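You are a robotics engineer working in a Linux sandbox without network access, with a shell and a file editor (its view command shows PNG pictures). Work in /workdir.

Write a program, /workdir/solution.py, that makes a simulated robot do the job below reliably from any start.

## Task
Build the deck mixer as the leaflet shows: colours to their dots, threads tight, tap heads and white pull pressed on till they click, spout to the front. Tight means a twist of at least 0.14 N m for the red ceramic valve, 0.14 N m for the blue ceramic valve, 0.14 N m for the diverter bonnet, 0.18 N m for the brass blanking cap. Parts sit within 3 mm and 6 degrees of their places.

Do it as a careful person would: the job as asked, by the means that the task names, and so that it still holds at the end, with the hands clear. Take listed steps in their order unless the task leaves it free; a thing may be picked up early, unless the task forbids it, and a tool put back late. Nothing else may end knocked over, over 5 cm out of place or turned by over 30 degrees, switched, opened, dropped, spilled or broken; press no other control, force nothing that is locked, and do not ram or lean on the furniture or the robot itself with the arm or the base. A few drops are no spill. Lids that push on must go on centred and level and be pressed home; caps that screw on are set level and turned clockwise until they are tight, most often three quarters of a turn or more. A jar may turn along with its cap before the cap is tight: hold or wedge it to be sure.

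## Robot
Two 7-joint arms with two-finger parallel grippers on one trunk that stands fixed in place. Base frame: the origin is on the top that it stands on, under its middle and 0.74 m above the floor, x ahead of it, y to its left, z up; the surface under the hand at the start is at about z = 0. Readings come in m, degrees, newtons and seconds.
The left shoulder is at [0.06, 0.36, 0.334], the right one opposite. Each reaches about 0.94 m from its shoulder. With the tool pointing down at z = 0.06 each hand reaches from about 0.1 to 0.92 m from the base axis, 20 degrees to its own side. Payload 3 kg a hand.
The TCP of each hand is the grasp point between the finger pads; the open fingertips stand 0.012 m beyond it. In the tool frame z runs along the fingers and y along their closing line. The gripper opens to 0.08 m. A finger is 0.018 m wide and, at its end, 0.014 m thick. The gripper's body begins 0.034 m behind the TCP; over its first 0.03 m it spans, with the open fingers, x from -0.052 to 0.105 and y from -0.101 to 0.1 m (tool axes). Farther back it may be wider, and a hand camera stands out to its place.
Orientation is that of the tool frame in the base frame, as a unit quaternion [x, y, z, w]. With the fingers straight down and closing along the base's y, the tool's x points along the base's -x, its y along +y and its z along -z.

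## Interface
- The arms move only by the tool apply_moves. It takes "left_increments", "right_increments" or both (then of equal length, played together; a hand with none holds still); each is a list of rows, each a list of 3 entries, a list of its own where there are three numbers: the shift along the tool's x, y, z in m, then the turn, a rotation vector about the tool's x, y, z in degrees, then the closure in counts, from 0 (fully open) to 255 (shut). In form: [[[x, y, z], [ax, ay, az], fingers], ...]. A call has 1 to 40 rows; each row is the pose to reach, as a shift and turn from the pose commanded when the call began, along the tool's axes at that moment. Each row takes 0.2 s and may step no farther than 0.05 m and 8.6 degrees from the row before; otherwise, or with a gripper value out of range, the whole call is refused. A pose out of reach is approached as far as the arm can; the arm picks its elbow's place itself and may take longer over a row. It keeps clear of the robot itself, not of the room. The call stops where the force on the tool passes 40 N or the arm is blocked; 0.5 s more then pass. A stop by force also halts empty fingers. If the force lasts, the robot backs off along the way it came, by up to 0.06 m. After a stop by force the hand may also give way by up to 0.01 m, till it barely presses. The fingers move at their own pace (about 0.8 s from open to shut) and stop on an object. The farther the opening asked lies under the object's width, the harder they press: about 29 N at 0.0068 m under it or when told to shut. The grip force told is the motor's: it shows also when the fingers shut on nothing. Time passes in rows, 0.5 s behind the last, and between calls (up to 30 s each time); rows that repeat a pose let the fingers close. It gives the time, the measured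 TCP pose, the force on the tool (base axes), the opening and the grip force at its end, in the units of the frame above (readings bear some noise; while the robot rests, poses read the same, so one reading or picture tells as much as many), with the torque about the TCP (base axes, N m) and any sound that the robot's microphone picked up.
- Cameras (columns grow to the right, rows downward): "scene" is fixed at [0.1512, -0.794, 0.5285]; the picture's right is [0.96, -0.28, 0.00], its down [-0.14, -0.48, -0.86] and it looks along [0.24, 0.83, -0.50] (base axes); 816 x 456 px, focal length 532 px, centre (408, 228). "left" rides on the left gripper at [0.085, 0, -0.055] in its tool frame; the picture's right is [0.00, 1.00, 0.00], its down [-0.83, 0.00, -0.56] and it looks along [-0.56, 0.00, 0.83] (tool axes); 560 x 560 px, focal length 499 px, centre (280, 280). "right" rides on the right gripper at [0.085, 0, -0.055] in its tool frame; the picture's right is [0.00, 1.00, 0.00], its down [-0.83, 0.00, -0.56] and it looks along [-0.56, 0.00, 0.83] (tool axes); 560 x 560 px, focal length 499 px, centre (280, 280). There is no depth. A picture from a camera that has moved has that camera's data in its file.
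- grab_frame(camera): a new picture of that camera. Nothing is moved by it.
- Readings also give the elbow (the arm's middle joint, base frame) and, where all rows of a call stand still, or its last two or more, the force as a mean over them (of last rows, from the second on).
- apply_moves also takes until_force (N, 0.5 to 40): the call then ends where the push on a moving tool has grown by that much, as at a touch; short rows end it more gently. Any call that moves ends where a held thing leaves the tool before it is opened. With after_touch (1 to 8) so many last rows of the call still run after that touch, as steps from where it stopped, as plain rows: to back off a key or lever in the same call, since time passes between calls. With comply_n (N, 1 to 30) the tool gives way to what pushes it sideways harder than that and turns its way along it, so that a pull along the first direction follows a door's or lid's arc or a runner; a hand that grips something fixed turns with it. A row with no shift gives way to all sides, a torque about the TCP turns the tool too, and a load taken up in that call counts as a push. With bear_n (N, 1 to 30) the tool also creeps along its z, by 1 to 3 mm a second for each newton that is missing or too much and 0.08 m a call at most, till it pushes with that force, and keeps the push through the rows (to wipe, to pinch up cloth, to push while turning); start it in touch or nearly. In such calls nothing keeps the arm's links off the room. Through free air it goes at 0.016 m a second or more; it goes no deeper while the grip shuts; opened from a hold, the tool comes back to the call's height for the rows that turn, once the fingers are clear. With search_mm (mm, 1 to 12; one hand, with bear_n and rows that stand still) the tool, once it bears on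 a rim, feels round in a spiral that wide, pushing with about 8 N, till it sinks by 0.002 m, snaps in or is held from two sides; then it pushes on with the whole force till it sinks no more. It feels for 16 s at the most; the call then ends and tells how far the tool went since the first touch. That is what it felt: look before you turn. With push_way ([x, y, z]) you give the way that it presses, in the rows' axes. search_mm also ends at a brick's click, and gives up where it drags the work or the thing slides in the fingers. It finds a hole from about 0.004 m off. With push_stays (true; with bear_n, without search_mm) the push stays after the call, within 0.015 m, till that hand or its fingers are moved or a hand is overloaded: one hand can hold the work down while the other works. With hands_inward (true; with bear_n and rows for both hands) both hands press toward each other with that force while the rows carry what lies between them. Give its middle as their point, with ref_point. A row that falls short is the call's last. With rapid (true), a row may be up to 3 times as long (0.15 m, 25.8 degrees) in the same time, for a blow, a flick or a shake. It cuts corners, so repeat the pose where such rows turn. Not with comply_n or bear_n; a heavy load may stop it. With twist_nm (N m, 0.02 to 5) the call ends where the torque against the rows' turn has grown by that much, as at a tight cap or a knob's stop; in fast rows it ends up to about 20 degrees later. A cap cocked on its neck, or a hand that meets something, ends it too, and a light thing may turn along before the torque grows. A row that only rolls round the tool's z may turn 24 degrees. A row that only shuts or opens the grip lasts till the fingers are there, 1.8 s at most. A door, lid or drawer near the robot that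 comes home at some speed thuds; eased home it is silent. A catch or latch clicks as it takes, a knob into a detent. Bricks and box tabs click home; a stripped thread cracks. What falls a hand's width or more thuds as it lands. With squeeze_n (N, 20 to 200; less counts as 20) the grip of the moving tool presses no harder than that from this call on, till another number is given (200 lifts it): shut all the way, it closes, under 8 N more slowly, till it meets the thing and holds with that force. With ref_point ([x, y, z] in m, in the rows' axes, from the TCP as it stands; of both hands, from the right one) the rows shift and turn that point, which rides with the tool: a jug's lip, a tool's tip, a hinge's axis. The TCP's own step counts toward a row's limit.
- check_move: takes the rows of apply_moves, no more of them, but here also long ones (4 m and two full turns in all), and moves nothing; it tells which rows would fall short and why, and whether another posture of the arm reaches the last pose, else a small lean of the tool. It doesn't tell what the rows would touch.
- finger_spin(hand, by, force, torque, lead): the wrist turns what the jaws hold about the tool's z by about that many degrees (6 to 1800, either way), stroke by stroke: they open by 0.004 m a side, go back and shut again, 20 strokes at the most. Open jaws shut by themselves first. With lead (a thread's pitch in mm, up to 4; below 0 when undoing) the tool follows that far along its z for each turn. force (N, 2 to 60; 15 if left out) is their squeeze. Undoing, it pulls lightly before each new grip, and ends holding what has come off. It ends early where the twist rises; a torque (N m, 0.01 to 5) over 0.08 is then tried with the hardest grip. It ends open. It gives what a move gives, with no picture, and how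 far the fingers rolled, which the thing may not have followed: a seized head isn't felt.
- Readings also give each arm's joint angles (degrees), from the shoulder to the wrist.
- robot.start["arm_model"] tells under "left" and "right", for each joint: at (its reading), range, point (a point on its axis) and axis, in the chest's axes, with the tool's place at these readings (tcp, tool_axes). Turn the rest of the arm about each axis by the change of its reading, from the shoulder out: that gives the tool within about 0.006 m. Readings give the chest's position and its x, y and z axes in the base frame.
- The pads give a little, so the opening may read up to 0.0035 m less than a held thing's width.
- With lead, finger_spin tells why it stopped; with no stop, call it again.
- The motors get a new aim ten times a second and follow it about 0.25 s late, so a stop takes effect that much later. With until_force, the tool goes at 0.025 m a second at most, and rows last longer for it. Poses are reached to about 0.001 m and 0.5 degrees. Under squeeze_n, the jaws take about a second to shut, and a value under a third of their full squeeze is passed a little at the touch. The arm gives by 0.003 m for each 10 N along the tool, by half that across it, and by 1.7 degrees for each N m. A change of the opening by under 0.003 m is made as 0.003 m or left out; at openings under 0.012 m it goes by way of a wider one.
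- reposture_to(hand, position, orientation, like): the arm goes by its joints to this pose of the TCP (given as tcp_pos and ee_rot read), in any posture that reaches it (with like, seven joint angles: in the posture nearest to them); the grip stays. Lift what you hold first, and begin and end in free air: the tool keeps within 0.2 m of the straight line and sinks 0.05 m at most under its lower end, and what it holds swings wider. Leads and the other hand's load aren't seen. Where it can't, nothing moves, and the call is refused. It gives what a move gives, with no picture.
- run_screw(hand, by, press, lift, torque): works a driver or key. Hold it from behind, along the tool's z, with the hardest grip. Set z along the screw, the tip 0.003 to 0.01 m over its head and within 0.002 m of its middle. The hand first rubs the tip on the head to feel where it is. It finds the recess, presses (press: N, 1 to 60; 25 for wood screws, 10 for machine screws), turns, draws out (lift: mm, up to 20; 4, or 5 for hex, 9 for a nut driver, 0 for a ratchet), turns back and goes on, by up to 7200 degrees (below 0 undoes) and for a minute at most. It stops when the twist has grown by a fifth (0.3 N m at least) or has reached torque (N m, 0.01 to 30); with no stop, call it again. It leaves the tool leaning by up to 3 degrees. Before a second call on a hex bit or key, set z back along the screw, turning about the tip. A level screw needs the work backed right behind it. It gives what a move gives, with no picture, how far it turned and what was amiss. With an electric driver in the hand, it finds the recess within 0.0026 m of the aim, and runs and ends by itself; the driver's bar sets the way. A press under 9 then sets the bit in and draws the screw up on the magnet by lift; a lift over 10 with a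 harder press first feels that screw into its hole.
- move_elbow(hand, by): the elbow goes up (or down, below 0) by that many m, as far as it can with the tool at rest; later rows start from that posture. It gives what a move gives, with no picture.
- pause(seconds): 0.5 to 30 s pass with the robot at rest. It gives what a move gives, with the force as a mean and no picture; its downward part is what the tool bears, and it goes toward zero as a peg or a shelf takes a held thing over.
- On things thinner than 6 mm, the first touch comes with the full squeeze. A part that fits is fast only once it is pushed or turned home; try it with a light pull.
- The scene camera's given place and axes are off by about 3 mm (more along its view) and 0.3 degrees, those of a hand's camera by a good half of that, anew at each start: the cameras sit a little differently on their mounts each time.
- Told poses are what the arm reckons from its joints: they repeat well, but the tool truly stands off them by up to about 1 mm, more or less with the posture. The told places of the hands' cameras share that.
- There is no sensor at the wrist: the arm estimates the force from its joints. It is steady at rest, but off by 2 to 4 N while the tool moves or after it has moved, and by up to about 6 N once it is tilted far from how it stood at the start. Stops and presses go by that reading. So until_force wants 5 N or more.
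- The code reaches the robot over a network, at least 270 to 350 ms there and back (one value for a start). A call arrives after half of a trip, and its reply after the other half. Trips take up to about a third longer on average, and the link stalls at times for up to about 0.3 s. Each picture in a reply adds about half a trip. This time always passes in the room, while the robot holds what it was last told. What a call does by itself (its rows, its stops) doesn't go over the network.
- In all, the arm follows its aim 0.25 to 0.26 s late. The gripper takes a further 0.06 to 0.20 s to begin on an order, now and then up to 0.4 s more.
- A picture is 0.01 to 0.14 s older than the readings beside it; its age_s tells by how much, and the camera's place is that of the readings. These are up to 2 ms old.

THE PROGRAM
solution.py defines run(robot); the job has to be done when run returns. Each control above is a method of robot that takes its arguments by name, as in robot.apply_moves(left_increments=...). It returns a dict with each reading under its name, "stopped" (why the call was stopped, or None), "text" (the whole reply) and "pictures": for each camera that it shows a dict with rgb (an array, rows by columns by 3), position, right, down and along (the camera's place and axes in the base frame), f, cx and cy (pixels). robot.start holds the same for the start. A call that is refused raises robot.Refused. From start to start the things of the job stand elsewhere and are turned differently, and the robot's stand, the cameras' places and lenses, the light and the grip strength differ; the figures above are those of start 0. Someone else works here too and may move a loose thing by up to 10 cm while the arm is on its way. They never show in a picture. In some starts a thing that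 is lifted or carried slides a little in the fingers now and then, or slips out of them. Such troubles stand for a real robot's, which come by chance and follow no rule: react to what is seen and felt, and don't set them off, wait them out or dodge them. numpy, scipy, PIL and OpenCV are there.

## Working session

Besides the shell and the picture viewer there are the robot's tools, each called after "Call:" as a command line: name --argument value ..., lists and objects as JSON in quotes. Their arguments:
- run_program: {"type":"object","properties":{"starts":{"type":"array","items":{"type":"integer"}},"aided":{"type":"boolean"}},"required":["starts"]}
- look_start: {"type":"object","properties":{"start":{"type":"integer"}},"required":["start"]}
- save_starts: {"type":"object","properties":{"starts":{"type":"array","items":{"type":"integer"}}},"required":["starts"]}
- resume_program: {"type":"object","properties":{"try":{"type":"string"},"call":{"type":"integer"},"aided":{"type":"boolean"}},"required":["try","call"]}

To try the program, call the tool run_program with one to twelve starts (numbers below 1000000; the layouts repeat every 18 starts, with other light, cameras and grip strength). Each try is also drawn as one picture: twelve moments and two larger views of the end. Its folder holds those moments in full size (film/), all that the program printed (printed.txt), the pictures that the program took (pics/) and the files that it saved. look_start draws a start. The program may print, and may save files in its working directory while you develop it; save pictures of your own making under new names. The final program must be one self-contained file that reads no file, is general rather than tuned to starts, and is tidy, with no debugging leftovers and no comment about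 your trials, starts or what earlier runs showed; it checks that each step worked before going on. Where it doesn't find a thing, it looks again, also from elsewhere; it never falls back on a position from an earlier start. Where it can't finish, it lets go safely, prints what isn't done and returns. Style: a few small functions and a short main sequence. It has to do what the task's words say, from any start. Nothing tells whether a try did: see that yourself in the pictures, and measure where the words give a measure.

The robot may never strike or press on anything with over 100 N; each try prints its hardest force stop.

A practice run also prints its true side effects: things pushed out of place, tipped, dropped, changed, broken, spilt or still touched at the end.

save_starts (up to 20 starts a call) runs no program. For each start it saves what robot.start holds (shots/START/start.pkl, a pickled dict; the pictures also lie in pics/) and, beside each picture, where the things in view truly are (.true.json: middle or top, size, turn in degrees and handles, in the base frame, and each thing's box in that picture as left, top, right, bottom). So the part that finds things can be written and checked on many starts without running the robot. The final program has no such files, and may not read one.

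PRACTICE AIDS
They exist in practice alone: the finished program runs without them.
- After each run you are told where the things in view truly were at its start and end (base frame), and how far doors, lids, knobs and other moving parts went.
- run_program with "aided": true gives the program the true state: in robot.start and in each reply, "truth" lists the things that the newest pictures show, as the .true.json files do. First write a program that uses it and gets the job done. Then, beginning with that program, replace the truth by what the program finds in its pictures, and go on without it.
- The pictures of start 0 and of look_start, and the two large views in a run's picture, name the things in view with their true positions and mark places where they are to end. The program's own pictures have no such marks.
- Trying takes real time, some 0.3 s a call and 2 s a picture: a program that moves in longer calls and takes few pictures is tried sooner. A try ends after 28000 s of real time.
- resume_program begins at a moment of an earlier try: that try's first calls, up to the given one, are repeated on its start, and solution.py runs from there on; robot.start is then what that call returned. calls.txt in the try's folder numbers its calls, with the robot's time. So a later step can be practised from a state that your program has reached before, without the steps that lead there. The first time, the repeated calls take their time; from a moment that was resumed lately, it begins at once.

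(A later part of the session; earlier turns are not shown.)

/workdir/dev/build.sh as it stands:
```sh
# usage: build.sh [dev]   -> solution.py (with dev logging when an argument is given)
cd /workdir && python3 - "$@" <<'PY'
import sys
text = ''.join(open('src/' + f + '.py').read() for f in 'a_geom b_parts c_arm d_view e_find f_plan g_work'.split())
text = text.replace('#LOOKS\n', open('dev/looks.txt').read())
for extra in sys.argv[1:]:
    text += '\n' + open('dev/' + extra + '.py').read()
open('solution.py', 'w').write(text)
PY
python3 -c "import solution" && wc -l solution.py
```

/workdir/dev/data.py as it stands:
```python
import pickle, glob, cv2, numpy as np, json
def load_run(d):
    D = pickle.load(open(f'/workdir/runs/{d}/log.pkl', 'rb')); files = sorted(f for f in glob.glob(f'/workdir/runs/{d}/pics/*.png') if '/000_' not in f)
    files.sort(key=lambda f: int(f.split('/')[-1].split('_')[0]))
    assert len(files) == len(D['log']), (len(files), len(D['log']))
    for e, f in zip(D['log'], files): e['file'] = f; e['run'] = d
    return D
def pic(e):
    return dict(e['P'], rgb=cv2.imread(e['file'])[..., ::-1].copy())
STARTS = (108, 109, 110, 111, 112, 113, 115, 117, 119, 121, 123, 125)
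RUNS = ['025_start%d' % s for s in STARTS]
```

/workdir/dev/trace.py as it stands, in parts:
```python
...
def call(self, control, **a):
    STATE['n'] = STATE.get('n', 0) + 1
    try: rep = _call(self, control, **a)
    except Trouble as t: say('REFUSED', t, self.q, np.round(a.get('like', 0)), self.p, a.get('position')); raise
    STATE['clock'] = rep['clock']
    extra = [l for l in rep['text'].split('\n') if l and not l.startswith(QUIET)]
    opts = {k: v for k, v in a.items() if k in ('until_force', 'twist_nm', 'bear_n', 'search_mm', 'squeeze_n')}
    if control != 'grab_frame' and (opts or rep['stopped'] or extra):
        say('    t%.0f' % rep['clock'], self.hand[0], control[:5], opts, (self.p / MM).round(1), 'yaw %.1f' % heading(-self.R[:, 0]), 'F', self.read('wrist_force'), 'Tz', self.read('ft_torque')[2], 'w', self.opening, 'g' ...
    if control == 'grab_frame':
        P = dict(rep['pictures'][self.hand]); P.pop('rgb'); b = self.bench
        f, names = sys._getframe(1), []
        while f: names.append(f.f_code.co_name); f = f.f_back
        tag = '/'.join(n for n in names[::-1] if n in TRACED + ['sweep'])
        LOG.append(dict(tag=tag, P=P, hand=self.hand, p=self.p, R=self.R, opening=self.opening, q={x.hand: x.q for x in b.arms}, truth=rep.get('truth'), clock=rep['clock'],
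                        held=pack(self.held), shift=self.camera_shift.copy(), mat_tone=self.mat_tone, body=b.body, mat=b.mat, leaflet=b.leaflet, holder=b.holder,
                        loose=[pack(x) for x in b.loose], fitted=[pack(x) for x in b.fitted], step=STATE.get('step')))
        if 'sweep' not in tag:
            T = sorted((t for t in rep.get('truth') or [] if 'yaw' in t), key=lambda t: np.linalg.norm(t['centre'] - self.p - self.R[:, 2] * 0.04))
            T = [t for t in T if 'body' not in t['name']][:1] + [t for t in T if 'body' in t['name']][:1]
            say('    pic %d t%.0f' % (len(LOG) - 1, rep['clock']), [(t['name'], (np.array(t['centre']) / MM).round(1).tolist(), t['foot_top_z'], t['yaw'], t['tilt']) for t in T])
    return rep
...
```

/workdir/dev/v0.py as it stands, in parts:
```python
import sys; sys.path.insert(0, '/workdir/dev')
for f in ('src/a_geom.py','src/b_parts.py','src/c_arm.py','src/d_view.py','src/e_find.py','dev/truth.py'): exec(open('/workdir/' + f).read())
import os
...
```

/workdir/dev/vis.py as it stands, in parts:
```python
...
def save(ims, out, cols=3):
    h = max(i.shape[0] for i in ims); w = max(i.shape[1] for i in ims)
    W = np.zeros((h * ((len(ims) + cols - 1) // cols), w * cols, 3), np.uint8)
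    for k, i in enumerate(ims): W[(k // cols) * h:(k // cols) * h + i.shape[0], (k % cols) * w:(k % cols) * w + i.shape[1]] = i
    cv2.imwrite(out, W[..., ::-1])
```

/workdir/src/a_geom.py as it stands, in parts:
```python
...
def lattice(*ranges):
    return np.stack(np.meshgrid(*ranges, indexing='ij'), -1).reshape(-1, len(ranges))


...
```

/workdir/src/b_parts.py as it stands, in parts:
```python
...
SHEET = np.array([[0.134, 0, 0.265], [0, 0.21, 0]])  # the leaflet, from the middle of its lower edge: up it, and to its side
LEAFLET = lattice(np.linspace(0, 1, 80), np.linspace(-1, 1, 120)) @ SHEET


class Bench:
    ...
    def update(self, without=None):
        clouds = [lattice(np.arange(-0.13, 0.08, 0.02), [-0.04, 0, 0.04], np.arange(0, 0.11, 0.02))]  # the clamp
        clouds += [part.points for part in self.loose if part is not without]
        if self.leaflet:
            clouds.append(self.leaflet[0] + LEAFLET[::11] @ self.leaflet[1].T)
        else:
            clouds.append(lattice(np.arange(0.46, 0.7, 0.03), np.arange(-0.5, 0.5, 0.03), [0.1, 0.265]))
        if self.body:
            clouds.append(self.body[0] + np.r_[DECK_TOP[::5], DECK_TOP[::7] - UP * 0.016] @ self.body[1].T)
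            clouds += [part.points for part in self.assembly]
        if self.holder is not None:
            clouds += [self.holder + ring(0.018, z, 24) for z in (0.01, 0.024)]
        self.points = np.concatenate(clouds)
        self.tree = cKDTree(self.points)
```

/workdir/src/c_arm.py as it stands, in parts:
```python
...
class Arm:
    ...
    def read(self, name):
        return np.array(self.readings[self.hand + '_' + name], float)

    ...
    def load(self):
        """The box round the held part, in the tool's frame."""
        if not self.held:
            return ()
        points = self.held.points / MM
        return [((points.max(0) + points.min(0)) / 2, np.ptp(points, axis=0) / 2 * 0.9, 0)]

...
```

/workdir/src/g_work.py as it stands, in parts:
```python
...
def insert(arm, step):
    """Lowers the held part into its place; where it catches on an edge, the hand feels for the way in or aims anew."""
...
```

Call:
run_program --starts '[126,127,128,129]' --aided true

```text
start 126: the program ran to its end; ended at 19 s after 10 calls; force stops 0; side effects: none; picture: runs/027_start126/film.png
truly, at the start (base frame, m): chrome mixer body middle [0.313, -0.037, 0.034], turned -91.0 degrees; black seat seal middle [0.228, 0.186, 0.011], turned 30.0 degrees; chrome shroud middle [0.329, 0.163, 0.025], turned -91.0 degrees; black seat seal middle [0.25, -0.221, 0.011], turned -91.0 degrees; chrome shroud middle [0.325, -0.237, 0.025], turned -91.0 degrees; diverter piston middle [0.413, 0.024, 0.028], turned 55.0 degrees; green check valve middle [0.468, -0.153, 0.018], turned 166.0 degrees; swivel spout middle [0.385, -0.343, 0.068], turned -91.0 degrees; red ceramic valve middle [0.249, -0.286, 0.029], turned -91.0 degrees; red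 tap head middle [0.33, 0.248, 0.019], turned -91.0 degrees; blue ceramic valve middle [0.214, 0.287, 0.019], turned 116.0 degrees; blue tap head middle [0.248, -0.356, 0.019], turned -91.0 degrees; diverter bonnet middle [0.484, 0.224, 0.014], turned 77.0 degrees; white diverter pull middle [0.415, 0.267, 0.015], turned -91.0 degrees; brass blanking cap middle [0.429, -0.109, 0.017], turned 95.0 degrees; mixer leaflet middle [0.603, -0.093, 0.133], turned -90.0 degrees
truly, at the end (base frame, m): chrome mixer body middle [0.313, -0.037, 0.034], turned -91.0 degrees; black seat seal middle [0.228, 0.186, 0.011], turned 30.0 degrees; chrome shroud middle [0.329, 0.163, 0.025], turned -91.0 degrees; black seat seal middle [0.25, -0.221, 0.011], turned -91.0 degrees; chrome shroud middle [0.325, -0.237, 0.025], turned -91.0 degrees; diverter piston middle [0.413, 0.024, 0.028], turned 55.0 degrees; green check valve middle [0.468, -0.153, 0.018], turned 166.0 degrees; swivel spout middle [0.385, -0.343, 0.068], turned -91.0 degrees; red ceramic valve middle [0.249, -0.286, 0.029], turned -91.0 degrees; red tap head middle [0.33, 0.248, 0.019], turned -91.0 degrees; blue ceramic valve middle [0.214, 0.287, 0.019], turned 116.0 degrees; blue tap head middle [0.248, -0.356, 0.019], turned -91.0 degrees; diverter bonnet middle [0.484, 0.224, 0.014], turned 77.0 degrees; white diverter pull middle [0.415, 0.267, 0.015], turned -91.0 degrees; brass blanking cap middle [0.429, -0.109, 0.017], turned 95.0 degrees
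tock
    survey(bench)
    ~~~~~~^^^^^^^
  File "solution.py", line 1739, in g
    try: r = f(*a, **k)
             ~^^^^^^^^^
  File "solution.py", line 1288, in survey
    views = sweep(bench)
  File "solution.py", line 1278, in sweep
    views.append(look(arm))
                 ~~~~^^^^^
  File "solution.py", line 1248, in look
    return View(arm.call('grab_frame', camera=arm.hand)['pictures'][arm.hand], arm)
                ~~~~~~~~^^^^^^^^^^^^^^^^^^^^^^^^^^^^^^^
  File "solution.py", line 1711, in call
    STATE['clock'] = rep['clock']
                     ~~~^^^^^^^^^
KeyError: 'clock'

start 127: the program ran to its end; ended at 17 s after 10 calls; force stops 0; side effects: none; picture: runs/027_start127/film.png
truly, at the start (base frame, m): chrome mixer body middle [0.323, -0.082, 0.034], turned -90.0 degrees; chrome shroud middle [0.082, 0.092, 0.019], turned 80.0 degrees; black seat seal middle [0.263, -0.267, 0.011], turned -90.0 degrees; chrome shroud middle [0.429, -0.483, 0.019], turned -18.0 degrees; diverter piston middle [0.454, 0.098, 0.028], turned 134.0 degrees; green check valve middle [0.472, -0.029, 0.018], turned 95.0 degrees; swivel spout middle [0.4, -0.386, 0.068], turned -90.0 degrees; red ceramic valve middle [0.264, -0.332, 0.029], turned -90.0 degrees; red tap head middle [0.335, 0.203, 0.019], turned -90.0 degrees; blue tap head middle [0.264, -0.402, 0.019], turned -90.0 degrees; diverter bonnet middle [0.467, 0.215, 0.014], turned -88.0 degrees; white diverter pull middle [0.417, 0.176, 0.015], turned 40.0 degrees; brass blanking cap middle [0.458, -0.122, 0.017], turned -154.0 degrees; mixer leaflet middle [0.61, -0.095, 0.133], turned -90.0 degrees; green parts board middle [0.352, -0.082, 0.015], turned -90.0 degrees
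truly, at the end (base frame, m): chrome mixer body middle [0.323, -0.082, 0.034], turned -90.0 degrees; chrome shroud middle [0.082, 0.092, 0.019], turned 80.0 degrees; black seat seal middle [0.263, -0.267, 0.011], turned -90.0 degrees; chrome shroud middle [0.429, -0.483, 0.019], turned -18.0 degrees; diverter piston middle [0.454, 0.098, 0.028], turned 134.0 degrees; green check valve middle [0.472, -0.029, 0.018], turned 95.0 degrees; swivel spout middle [0.4, -0.386, 0.068], turned -90.0 degrees; red ceramic valve middle [0.264, -0.332, 0.029], turned -90.0 degrees; red tap head middle [0.335, 0.203, 0.019], turned -90.0 degrees; blue tap head middle [0.264, -0.402, 0.019], turned -90.0 degrees; diverter bonnet middle [0.467, 0.215, 0.014], turned -88.0 degrees; white diverter pull middle [0.417, 0.176, 0.015], turned 40.0 degrees; brass blanking cap middle [0.458, -0.122, 0.017], turned -154.0 degrees
tock
    survey(bench)
    ~~~~~~^^^^^^^
  File "solution.py", line 1739, in g
    try: r = f(*a, **k)
             ~^^^^^^^^^
  File "solution.py", line 1288, in survey
    views = sweep(bench)
  File "solution.py", line 1278, in sweep
    views.append(look(arm))
                 ~~~~^^^^^
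  File "solution.py", line 1248, in look
    return View(arm.call('grab_frame', camera=arm.hand)['pictures'][arm.hand], arm)
                ~~~~~~~~^^^^^^^^^^^^^^^^^^^^^^^^^^^^^^^
  File "solution.py", line 1711, in call
    STATE['clock'] = rep['clock']
                     ~~~^^^^^^^^^
KeyError: 'clock'

start 128: the program ran to its end; ended at 17 s after 10 calls; force stops 0; side effects: none; picture: runs/027_start128/film.png
truly, at the start (base frame, m): chrome mixer body middle [0.314, -0.093, 0.034], turned -89.0 degrees; black seat seal middle [0.275, 0.072, 0.011], turned 17.0 degrees; chrome shroud middle [0.347, 0.103, 0.025], turned -62.0 degrees; black seat seal middle [0.256, -0.279, 0.011], turned -89.0 degrees; chrome shroud middle [0.413, -0.522, 0.019], turned -168.0 degrees; diverter piston middle [0.401, -0.037, 0.028], turned 119.0 degrees; green check valve middle [0.458, -0.149, 0.018], turned 4.0 degrees; swivel spout middle [0.394, -0.397, 0.068], turned -89.0 degrees; red ceramic valve middle [0.233, -0.481, 0.013], turned 69.0 degrees; red tap head middle [0.323, 0.192, 0.019], turned -89.0 degrees; blue ceramic valve middle [0.179, 0.167, 0.012], turned -106.0 degrees; blue tap head middle [0.258, -0.414, 0.019], turned -89.0 degrees; diverter bonnet middle [0.319, 0.266, 0.012], turned 9.0 degrees; white diverter pull middle [0.408, 0.213, 0.015], turned -89.0 degrees; brass blanking cap middle [0.465, -0.269, 0.017], turned 173.0 degrees; mixer leaflet middle [0.618, -0.1, 0.133], turned -90.0 degrees
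truly, at the end (base frame, m): chrome mixer body middle [0.314, -0.093, 0.034], turned -89.0 degrees; black seat seal middle [0.275, 0.072, 0.011], turned 17.0 degrees; chrome shroud middle [0.347, 0.103, 0.025], turned -62.0 degrees; black seat seal middle [0.256, -0.279, 0.011], turned -89.0 degrees; chrome shroud middle [0.413, -0.522, 0.019], turned -168.0 degrees; diverter piston middle [0.401, -0.037, 0.028], turned 119.0 degrees; green check valve middle [0.458, -0.149, 0.018], turned 4.0 degrees; swivel spout middle [0.394, -0.397, 0.068], turned -89.0 degrees; red ceramic valve middle [0.233, -0.481, 0.013], turned 69.0 degrees; red tap head middle [0.323, 0.192, 0.019], turned -89.0 degrees; blue ceramic valve middle [0.179, 0.167, 0.012], turned -106.0 degrees; blue tap head middle [0.258, -0.414, 0.019], turned -89.0 degrees; diverter bonnet middle [0.319, 0.266, 0.012], turned 9.0 degrees; white diverter pull middle [0.408, 0.213, 0.015], turned -89.0 degrees; brass blanking cap middle [0.465, -0.269, 0.017], turned 173.0 degrees
tock
    survey(bench)
    ~~~~~~^^^^^^^
  File "solution.py", line 1739, in g
    try: r = f(*a, **k)
             ~^^^^^^^^^
  File "solution.py", line 1288, in survey
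    views = sweep(bench)
  File "solution.py", line 1278, in sweep
    views.append(look(arm))
                 ~~~~^^^^^
  File "solution.py", line 1248, in look
    return View(arm.call('grab_frame', camera=arm.hand)['pictures'][arm.hand], arm)
                ~~~~~~~~^^^^^^^^^^^^^^^^^^^^^^^^^^^^^^^
  File "solution.py", line 1711, in call
    STATE['clock'] = rep['clock']
                     ~~~^^^^^^^^^
KeyError: 'clock'

start 129: the program ran to its end; ended at 17 s after 10 calls; force stops 0; side effects: none; picture: runs/027_start129/film.png
truly, at the start (base frame, m): chrome mixer body middle [0.316, -0.195, 0.034], turned -90.0 degrees; black seat seal middle [0.22, -0.046, 0.011], turned -123.0 degrees; black seat seal middle [0.19, -0.576, 0.005], turned 2.0 degrees; chrome shroud middle [0.502, -0.509, 0.022], turned -84.0 degrees; diverter piston middle [0.465, -0.281, 0.028], turned -125.0 degrees; green check valve middle [0.388, -0.107, 0.018], turned 90.0 degrees; swivel spout middle [0.391, -0.5, 0.068], turned -90.0 degrees; red ceramic valve middle [0.318, -0.579, 0.013], turned 14.0 degrees; red tap head middle [0.33, 0.09, 0.019], turned -90.0 degrees; blue ceramic valve middle [0.267, 0.093, 0.019], turned 11.0 degrees; blue tap head middle [0.255, -0.515, 0.019], turned -90.0 degrees; diverter bonnet middle [0.507, 0.205, 0.008], turned 17.0 degrees; white diverter pull middle [0.415, 0.11, 0.015], turned -90.0 degrees; brass blanking cap middle [0.415, -0.415, 0.017], turned -90.0 degrees; mixer leaflet middle [0.61, -0.202, 0.133], turned -90.0 degrees; green parts board middle [0.345, -0.195, 0.015], turned -90.0 degrees
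truly, at the end (base frame, m): chrome mixer body middle [0.316, -0.195, 0.034], turned -90.0 degrees; black seat seal middle [0.22, -0.046, 0.011], turned -123.0 degrees; black seat seal middle [0.19, -0.576, 0.005], turned 2.0 degrees; chrome shroud middle [0.502, -0.509, 0.022], turned -84.0 degrees; diverter piston middle [0.465, -0.281, 0.028], turned -125.0 degrees; green check valve middle [0.388, -0.107, 0.018], turned 90.0 degrees; swivel spout middle [0.391, -0.5, 0.068], turned -90.0 degrees; red ceramic valve middle [0.318, -0.579, 0.013], turned 14.0 degrees; red tap head middle [0.33, 0.09, 0.019], turned -90.0 degrees; blue ceramic valve middle [0.267, 0.093, 0.019], turned 11.0 degrees; blue tap head middle [0.255, -0.515, 0.019], turned -90.0 degrees; diverter bonnet middle [0.507, 0.205, 0.008], turned 17.0 degrees; white diverter pull middle [0.415, 0.11, 0.015], turned -90.0 degrees; brass blanking cap middle [0.415, -0.415, 0.017], turned -90.0 degrees; boot dryer key middle [0.636, 0.54, 0.19], slid to -0.0 (shut 0.0, open 0.004)
truly, parts that move: boot dryer key slides from 0 (shut) to 4 (open) mm: -0 at the start, -0 to -0 on the way, -0 at the end
tock
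    survey(bench)
    ~~~~~~^^^^^^^
  File "solution.py", line 1739, in g
    try: r = f(*a, **k)
             ~^^^^^^^^^
  File "solution.py", line 1288, in survey
    views = sweep(bench)
  File "solution.py", line 1278, in sweep
    views.append(look(arm))
                 ~~~~^^^^^
  File "solution.py", line 1248, in look
    return View(arm.call('grab_frame', camera=arm.hand)['pictures'][arm.hand], arm)
                ~~~~~~~~^^^^^^^^^^^^^^^^^^^^^^^^^^^^^^^
  File "solution.py", line 1711, in call
    STATE['clock'] = rep['clock']
                     ~~~^^^^^^^^^
KeyError: 'clock'
```

```bash
cd /workdir; sed -i "s/STATE\['clock'\] = rep\['clock'\]/STATE['clock'] = self.readings['clock']/; s/% rep\['clock'\], self.hand/% STATE['clock'], self.hand/; s/clock=rep\['clock'\]/clock=STATE['clock']/; s/(len(LOG) - 1, rep\['clock'\])/(len(LOG) - 1, STATE['clock'])/" dev/trace.py; grep -c "rep\['clock'\]" dev/trace.py; sh dev/build.sh trace; cat /tmp/mon.txt | head -40
python3 - <<'EOF'
import glob, json, pickle
names = {}
for f in glob.glob('/workdir/runs/025_*/log.pkl'):
    for e in pickle.load(open(f,'rb'))['log']:
        for t in e['truth'] or []:
            names.setdefault(t['name'], set()).add((f.split('/')[-2][-3:], tuple(round(x,2) for x in t.get('centre', t.get('middle', ())))))
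for n, v in names.items():
    print(n, len(v), sorted(v)[:6] if len(v) < 14 else '')
EOF
```

```text
0
1767 solution.py
23:48:05
USER       PID %CPU %MEM    VSZ   RSS TTY      STAT START   TIME COMMAND
root         1  0.2  0.3  65796 14076 ?        S<Ll 07:40   2:17 /process_api --firecracker-init --addr 0.0.0.0:2024 --max-ws-buffer-size 32768 --block-local-co
agent      450  0.0  0.1   6200  5264 ?        Ss   07:40   0:00 bash /dev/fd/3
agent     6712  0.0  0.1   7112  4192 ?        R    23:48   0:00 ps aux --sort=-rss
agent     6714  0.0  0.0   7696  3440 ?        S    23:48   0:00 cut -c1-160
               total        used        free      shared  buff/cache   available
Mem:            3984         357        3555          13         306        3627
23:48:35
USER       PID %CPU %MEM    VSZ   RSS TTY      STAT START   TIME COMMAND
root         1  0.2  0.4  71564 18568 ?        S<Ll 07:40   2:17 /process_api --firecracker-init --addr 0.0.0.0:2024 --max-ws-buffer-size 32768 --block-local-co
               total        used        free      shared  buff/cache   available
Mem:            3984         631        3269          13         318        3353
chrome mixer body 17 
black seat seal 142 
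chrome shroud 161 
diverter piston 65 
green check valve 66 
swivel spout 65 
red ceramic valve 99 
red tap head 63 
blue ceramic valve 112 
blue tap head 85 
diverter bonnet 70 
white diverter pull 60 
brass blanking cap 66 
mixer leaflet 14 
green parts board 13 [('108', (0.34, -0.04, 0.01)), ('109', (0.35, -0.08, 0.01)), ('110', (0.34, -0.09, 0.01)), ('111', (0.34, -0.2, 0.01)), ('112', (0.29, -0.04, 0.01)), ('113', (0.34, 0.01, 0.01))]
boot dryer key 5 [('108', (0.64, 0.69, 0.19)), ('109', (0.64, 0.64, 0.19)), ('110', (0.64, 0.64, 0.19)), ('112', (0.59, 0.69, 0.19)), ('119', (0.64, 0.59, 0.19))]
bamboo tray 1 [('117', (0.27, -0.66, -0.18))]
```

View /workdir/runs/027_start129/film.png

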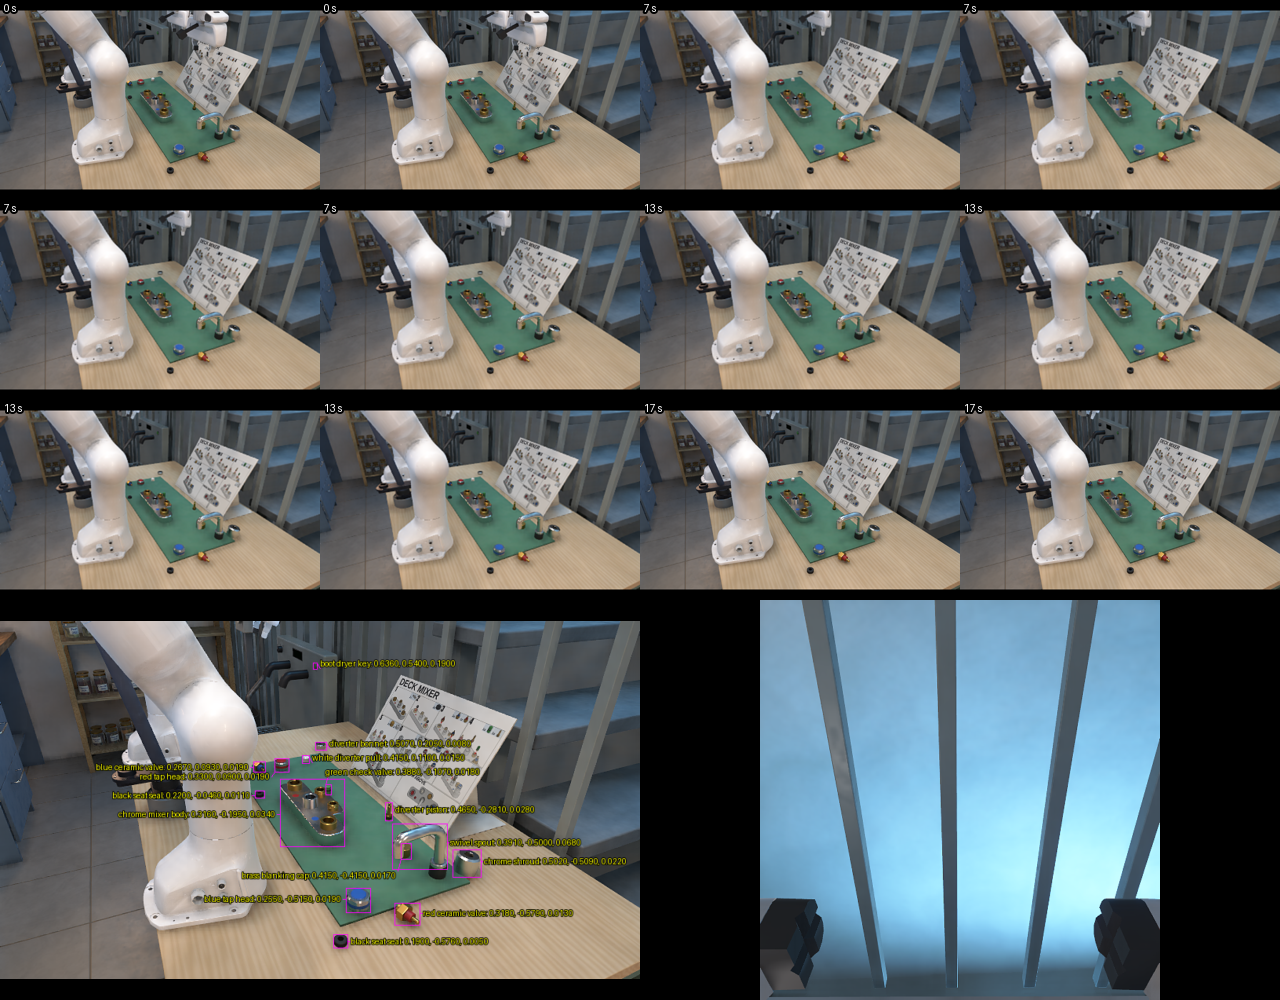

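```bash
cd /workdir; python3 - <<'EOF'
import sys; sys.path.insert(0,'dev')
from data import *; import vis
D = load_run('025_start111')
ims = []
for e in D['log'][:6]:
    print(e['hand'], e['P']['position'].round(2), e['P']['along'].round(2))
ims = [pic(D['log'][i])['rgb'] for i in (0, 5)]
import glob
ims.append(cv2.imread('runs/027_start129/pics/000_left.png')[..., ::-1])
vis.save(ims, '/tmp/a.png', 3)
im = cv2.imread('runs/027_start129/pics/000_scene.png'); cv2.imwrite('/tmp/b.png', cv2.resize(im, None, fx=1.8, fy=1.8, interpolation=cv2.INTER_CUBIC))
EOF
```

```text
left [0.34 0.42 0.42] [ 0.21 -0.   -0.98]
left [0.34 0.21 0.42] [ 0.22  0.   -0.98]
left [0.34 0.   0.42] [ 0.21 -0.   -0.98]
left [0.34 0.   0.42] [-0.27 -0.01 -0.96]
left [0.34 0.21 0.42] [-0.27  0.   -0.96]
left [0.34 0.42 0.42] [-0.27 -0.   -0.96]
```

View /tmp/a.png

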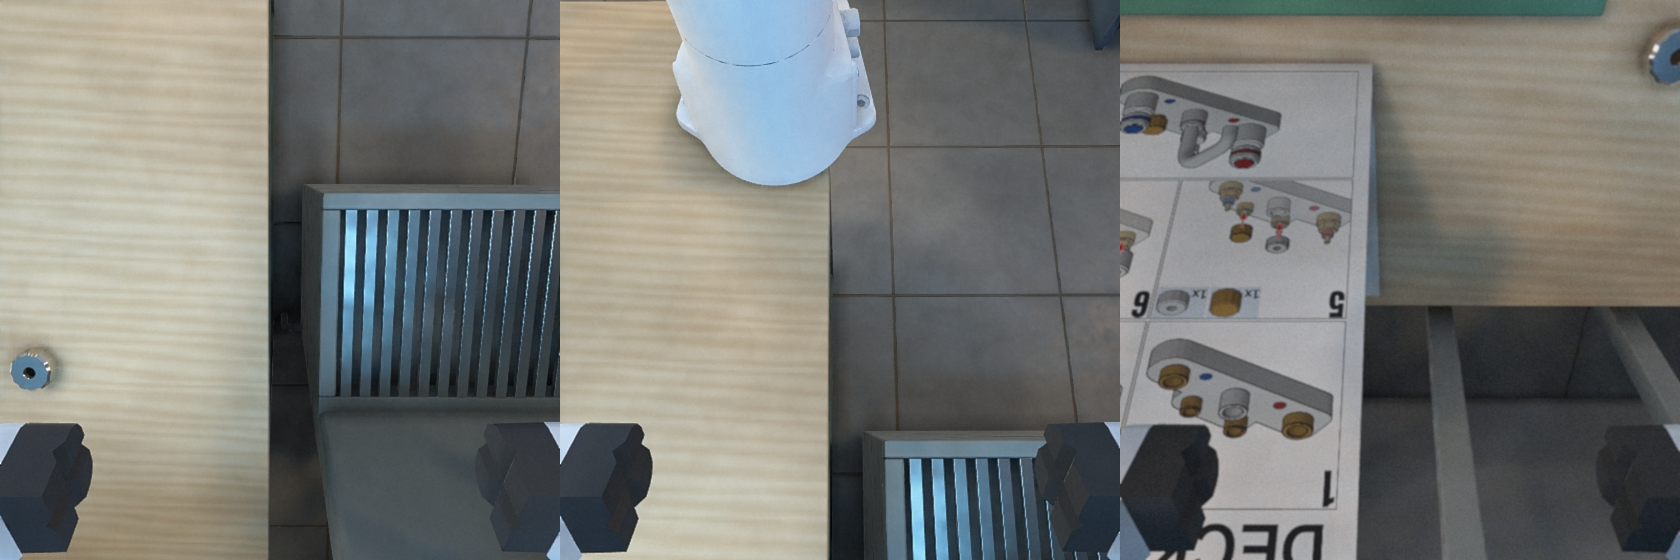

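View /tmp/b.png

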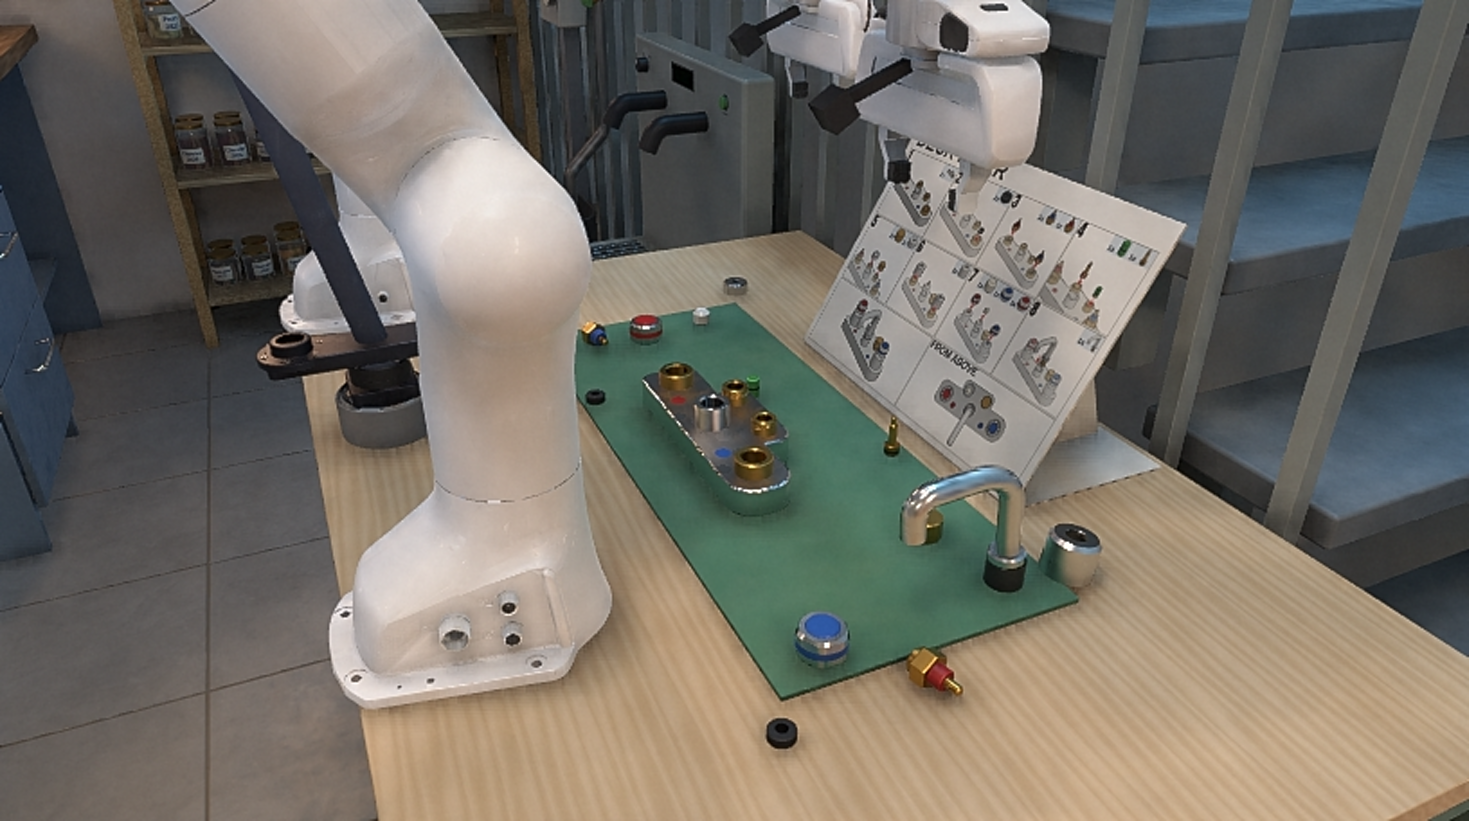

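```bash
cd /workdir; python3 - <<'EOF'
s = open('src/b_parts.py').read()
s = s.replace("""            clouds.append(self.leaflet[0] + LEAFLET[::11] @ self.leaflet[1].T)
        else:
            clouds.append(lattice(np.arange(0.46, 0.7, 0.03), np.arange(-0.5, 0.5, 0.03), [0.1, 0.265]))
""", """            clouds.append(self.leaflet[0] + LEAFLET[::11] @ self.leaflet[1].T)
            clouds.append(self.mat[0] + BEYOND @ self.mat[1].T)
        else:
            clouds.append(lattice(np.arange(0.46, 0.7, 0.03), np.arange(-0.8, 0.8, 0.03), [0.1, 0.265]))
""")
s = s.replace("""LEAFLET = lattice(np.linspace(0, 1, 80), np.linspace(-1, 1, 120)) @ SHEET
""", """LEAFLET = lattice(np.linspace(0, 1, 80), np.linspace(-1, 1, 120)) @ SHEET
BEYOND = lattice(np.arange(0.12, 0.4, 0.04), [-0.8, -0.75, -0.7, 0.7, 0.75, 0.8], np.arange(0.02, 0.27, 0.04))  # past the bench's ends
""")
open('src/b_parts.py', 'w').write(s)
EOF
sh dev/build.sh trace; pkill -f "seq 1 60"; (for i in $(seq 1 120); do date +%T; ps aux --sort=-rss | head -5 | cut -c1-70; free -m | head -2 | tail -1; sleep 20; done > /tmp/mon.txt 2>&1 &)
```

```text
1769 solution.py
```

Call:
run_program --starts '[126,127,128,129]' --aided true

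```text
start 126: the program ran to its end; ended at 1939 s after 1021 calls; force stops 0; side effects: none; picture: runs/028_start126/film.png
truly, at the start (base frame, m): chrome mixer body middle [0.313, -0.037, 0.034], turned -91.0 degrees; black seat seal middle [0.228, 0.186, 0.011], turned 30.0 degrees; chrome shroud middle [0.329, 0.163, 0.025], turned -91.0 degrees; black seat seal middle [0.25, -0.221, 0.011], turned -91.0 degrees; chrome shroud middle [0.325, -0.237, 0.025], turned -91.0 degrees; diverter piston middle [0.413, 0.024, 0.028], turned 55.0 degrees; green check valve middle [0.468, -0.153, 0.018], turned 166.0 degrees; swivel spout middle [0.385, -0.343, 0.068], turned -91.0 degrees; red ceramic valve middle [0.249, -0.286, 0.029], turned -91.0 degrees; red tap head middle [0.33, 0.248, 0.019], turned -91.0 degrees; blue ceramic valve middle [0.214, 0.287, 0.019], turned 116.0 degrees; blue tap head middle [0.248, -0.356, 0.019], turned -91.0 degrees; diverter bonnet middle [0.484, 0.224, 0.014], turned 77.0 degrees; white diverter pull middle [0.415, 0.267, 0.015], turned -91.0 degrees; brass blanking cap middle [0.429, -0.109, 0.017], turned 95.0 degrees; mixer leaflet middle [0.603, -0.093, 0.133], turned -90.0 degrees
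truly, at the end (base frame, m): chrome mixer body middle [0.314, -0.038, 0.034], turned -86.0 degrees; chrome shroud middle [0.291, 0.06, 0.055], turned -135.0 degrees; chrome shroud middle [0.304, -0.14, 0.055], turned 29.0 degrees; diverter piston middle [0.337, -0.001, 0.057], turned 113.0 degrees; swivel spout middle [0.248, -0.044, 0.099], turned -86.0 degrees; red tap head middle [0.29, 0.06, 0.091], turned -135.0 degrees; blue tap head middle [0.304, -0.139, 0.091], turned 121.0 degrees; diverter bonnet middle [0.337, -0.001, 0.052], turned 92.0 degrees; white diverter pull middle [0.337, -0.001, 0.08], turned -78.0 degrees
blue ceramic valve: stopped in row 6 (left hand): the held thing left the tool; the commanded pose is now the measured one
The mixer is built.

start 127: the program ran to its end; ended at 2206 s after 1147 calls; force stops 0; side effects: none; picture: runs/028_start127/film.png
truly, at the start (base frame, m): chrome mixer body middle [0.323, -0.082, 0.034], turned -90.0 degrees; chrome shroud middle [0.082, 0.092, 0.019], turned 80.0 degrees; black seat seal middle [0.263, -0.267, 0.011], turned -90.0 degrees; chrome shroud middle [0.429, -0.483, 0.019], turned -18.0 degrees; diverter piston middle [0.454, 0.098, 0.028], turned 134.0 degrees; green check valve middle [0.472, -0.029, 0.018], turned 95.0 degrees; swivel spout middle [0.4, -0.386, 0.068], turned -90.0 degrees; red ceramic valve middle [0.264, -0.332, 0.029], turned -90.0 degrees; red tap head middle [0.335, 0.203, 0.019], turned -90.0 degrees; blue tap head middle [0.264, -0.402, 0.019], turned -90.0 degrees; diverter bonnet middle [0.467, 0.215, 0.014], turned -88.0 degrees; white diverter pull middle [0.417, 0.176, 0.015], turned 40.0 degrees; brass blanking cap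 middle [0.458, -0.122, 0.017], turned -154.0 degrees; mixer leaflet middle [0.61, -0.095, 0.133], turned -90.0 degrees; green parts board middle [0.352, -0.082, 0.015], turned -90.0 degrees
truly, at the end (base frame, m): chrome mixer body middle [0.323, -0.082, 0.034], turned -90.0 degrees; chrome shroud middle [0.308, 0.018, 0.055], turned 126.0 degrees; chrome shroud middle [0.306, -0.182, 0.055], turned -77.0 degrees; diverter piston middle [0.349, -0.046, 0.057], turned 179.0 degrees; swivel spout middle [0.258, -0.08, 0.099], turned -91.0 degrees; red tap head middle [0.307, 0.018, 0.091], turned -149.0 degrees; blue tap head middle [0.307, -0.182, 0.091], turned 0.0 degrees; diverter bonnet middle [0.349, -0.046, 0.052], turned -55.0 degrees; white diverter pull middle [0.349, -0.046, 0.08], turned 54.0 degrees; brass blanking cap middle [0.349, -0.118, 0.053], turned -150.0 degrees
black seat seal: the black seat seal is not where it was
blue ceramic valve: stopped in row 5 (left hand): the held thing left the tool; the commanded pose is now the measured one
The mixer is built.

start 128: the program ran to its end; ended at 2259 s after 1171 calls; force stops 0; side effects: none; picture: runs/028_start128/film.png
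truly, at the start (base frame, m): chrome mixer body middle [0.314, -0.093, 0.034], turned -89.0 degrees; black seat seal middle [0.275, 0.072, 0.011], turned 17.0 degrees; chrome shroud middle [0.347, 0.103, 0.025], turned -62.0 degrees; black seat seal middle [0.256, -0.279, 0.011], turned -89.0 degrees; chrome shroud middle [0.413, -0.522, 0.019], turned -168.0 degrees; diverter piston middle [0.401, -0.037, 0.028], turned 119.0 degrees; green check valve middle [0.458, -0.149, 0.018], turned 4.0 degrees; swivel spout middle [0.394, -0.397, 0.068], turned -89.0 degrees; red ceramic valve middle [0.233, -0.481, 0.013], turned 69.0 degrees; red tap head middle [0.323, 0.192, 0.019], turned -89.0 degrees; blue ceramic valve middle [0.179, 0.167, 0.012], turned -106.0 degrees; blue tap head middle [0.258, -0.414, 0.019], turned -89.0 degrees; diverter bonnet middle [0.319, 0.266, 0.012], turned 9.0 degrees; white diverter pull middle [0.408, 0.213, 0.015], turned -89.0 degrees; brass blanking cap middle [0.465, -0.269, 0.017], turned 173.0 degrees; mixer leaflet middle [0.618, -0.1, 0.133], turned -90.0 degrees
truly, at the end (base frame, m): chrome mixer body middle [0.315, -0.086, 0.034], turned -90.0 degrees; chrome shroud middle [0.299, 0.014, 0.055], turned -137.0 degrees; chrome shroud middle [0.298, -0.185, 0.055], turned -124.0 degrees; diverter piston middle [0.341, -0.05, 0.057], turned 119.0 degrees; swivel spout middle [0.249, -0.086, 0.098], turned -90.0 degrees; red tap head middle [0.299, 0.014, 0.091], turned -134.0 degrees; blue tap head middle [0.299, -0.186, 0.091], turned 89.0 degrees; diverter bonnet middle [0.341, -0.05, 0.052], turned -75.0 degrees; white diverter pull middle [0.341, -0.05, 0.08], turned -77.0 degrees; brass blanking cap middle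 [0.341, -0.122, 0.053], turned 169.0 degrees
chrome shroud: stopped in row 5 (left hand): the held thing left the tool; the commanded pose is now the measured one
chrome shroud: the chrome shroud is not where it was
chrome shroud: stopped in row 5 (right hand): the held thing left the tool; the commanded pose is now the measured one
The mixer is built.

start 129: the program ran to its end; ended at 2113 s after 1108 calls; force stops 0; side effects: none; picture: runs/028_start129/film.png
truly, at the start (base frame, m): chrome mixer body middle [0.316, -0.195, 0.034], turned -90.0 degrees; black seat seal middle [0.22, -0.046, 0.011], turned -123.0 degrees; black seat seal middle [0.19, -0.576, 0.005], turned 2.0 degrees; chrome shroud middle [0.502, -0.509, 0.022], turned -84.0 degrees; diverter piston middle [0.465, -0.281, 0.028], turned -125.0 degrees; green check valve middle [0.388, -0.107, 0.018], turned 90.0 degrees; swivel spout middle [0.391, -0.5, 0.068], turned -90.0 degrees; red ceramic valve middle [0.318, -0.579, 0.013], turned 14.0 degrees; red tap head middle [0.33, 0.09, 0.019], turned -90.0 degrees; blue ceramic valve middle [0.267, 0.093, 0.019], turned 11.0 degrees; blue tap head middle [0.255, -0.515, 0.019], turned -90.0 degrees; diverter bonnet middle [0.507, 0.205, 0.008], turned 17.0 degrees; white diverter pull middle [0.415, 0.11, 0.015], turned -90.0 degrees; brass blanking cap middle [0.415, -0.415, 0.017], turned -90.0 degrees; mixer leaflet middle [0.61, -0.202, 0.133], turned -90.0 degrees; green parts board middle [0.345, -0.195, 0.015], turned -90.0 degrees
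truly, at the end (base frame, m): chrome mixer body middle [0.321, -0.197, 0.034], turned -94.0 degrees; chrome shroud middle [0.312, -0.096, 0.055], turned -153.0 degrees; chrome shroud middle [0.298, -0.295, 0.055], turned 158.0 degrees; diverter piston middle [0.349, -0.162, 0.057], turned -99.0 degrees; swivel spout middle [0.256, -0.192, 0.098], turned -94.0 degrees; red tap head middle [0.311, -0.096, 0.091], turned -104.0 degrees; blue tap head middle [0.298, -0.295, 0.091], turned 121.0 degrees; diverter bonnet middle [0.349, -0.162, 0.052], turned 29.0 degrees; white diverter pull middle [0.349, -0.162, 0.08], turned -46.0 degrees; brass blanking cap middle [0.344, -0.234, 0.053], turned -73.0 degrees
truly, parts that move: boot dryer key slides from 0 (shut) to 4 (open) mm: -0 at the start, -0 to -0 on the way, -0 at the end
The mixer is built.
```

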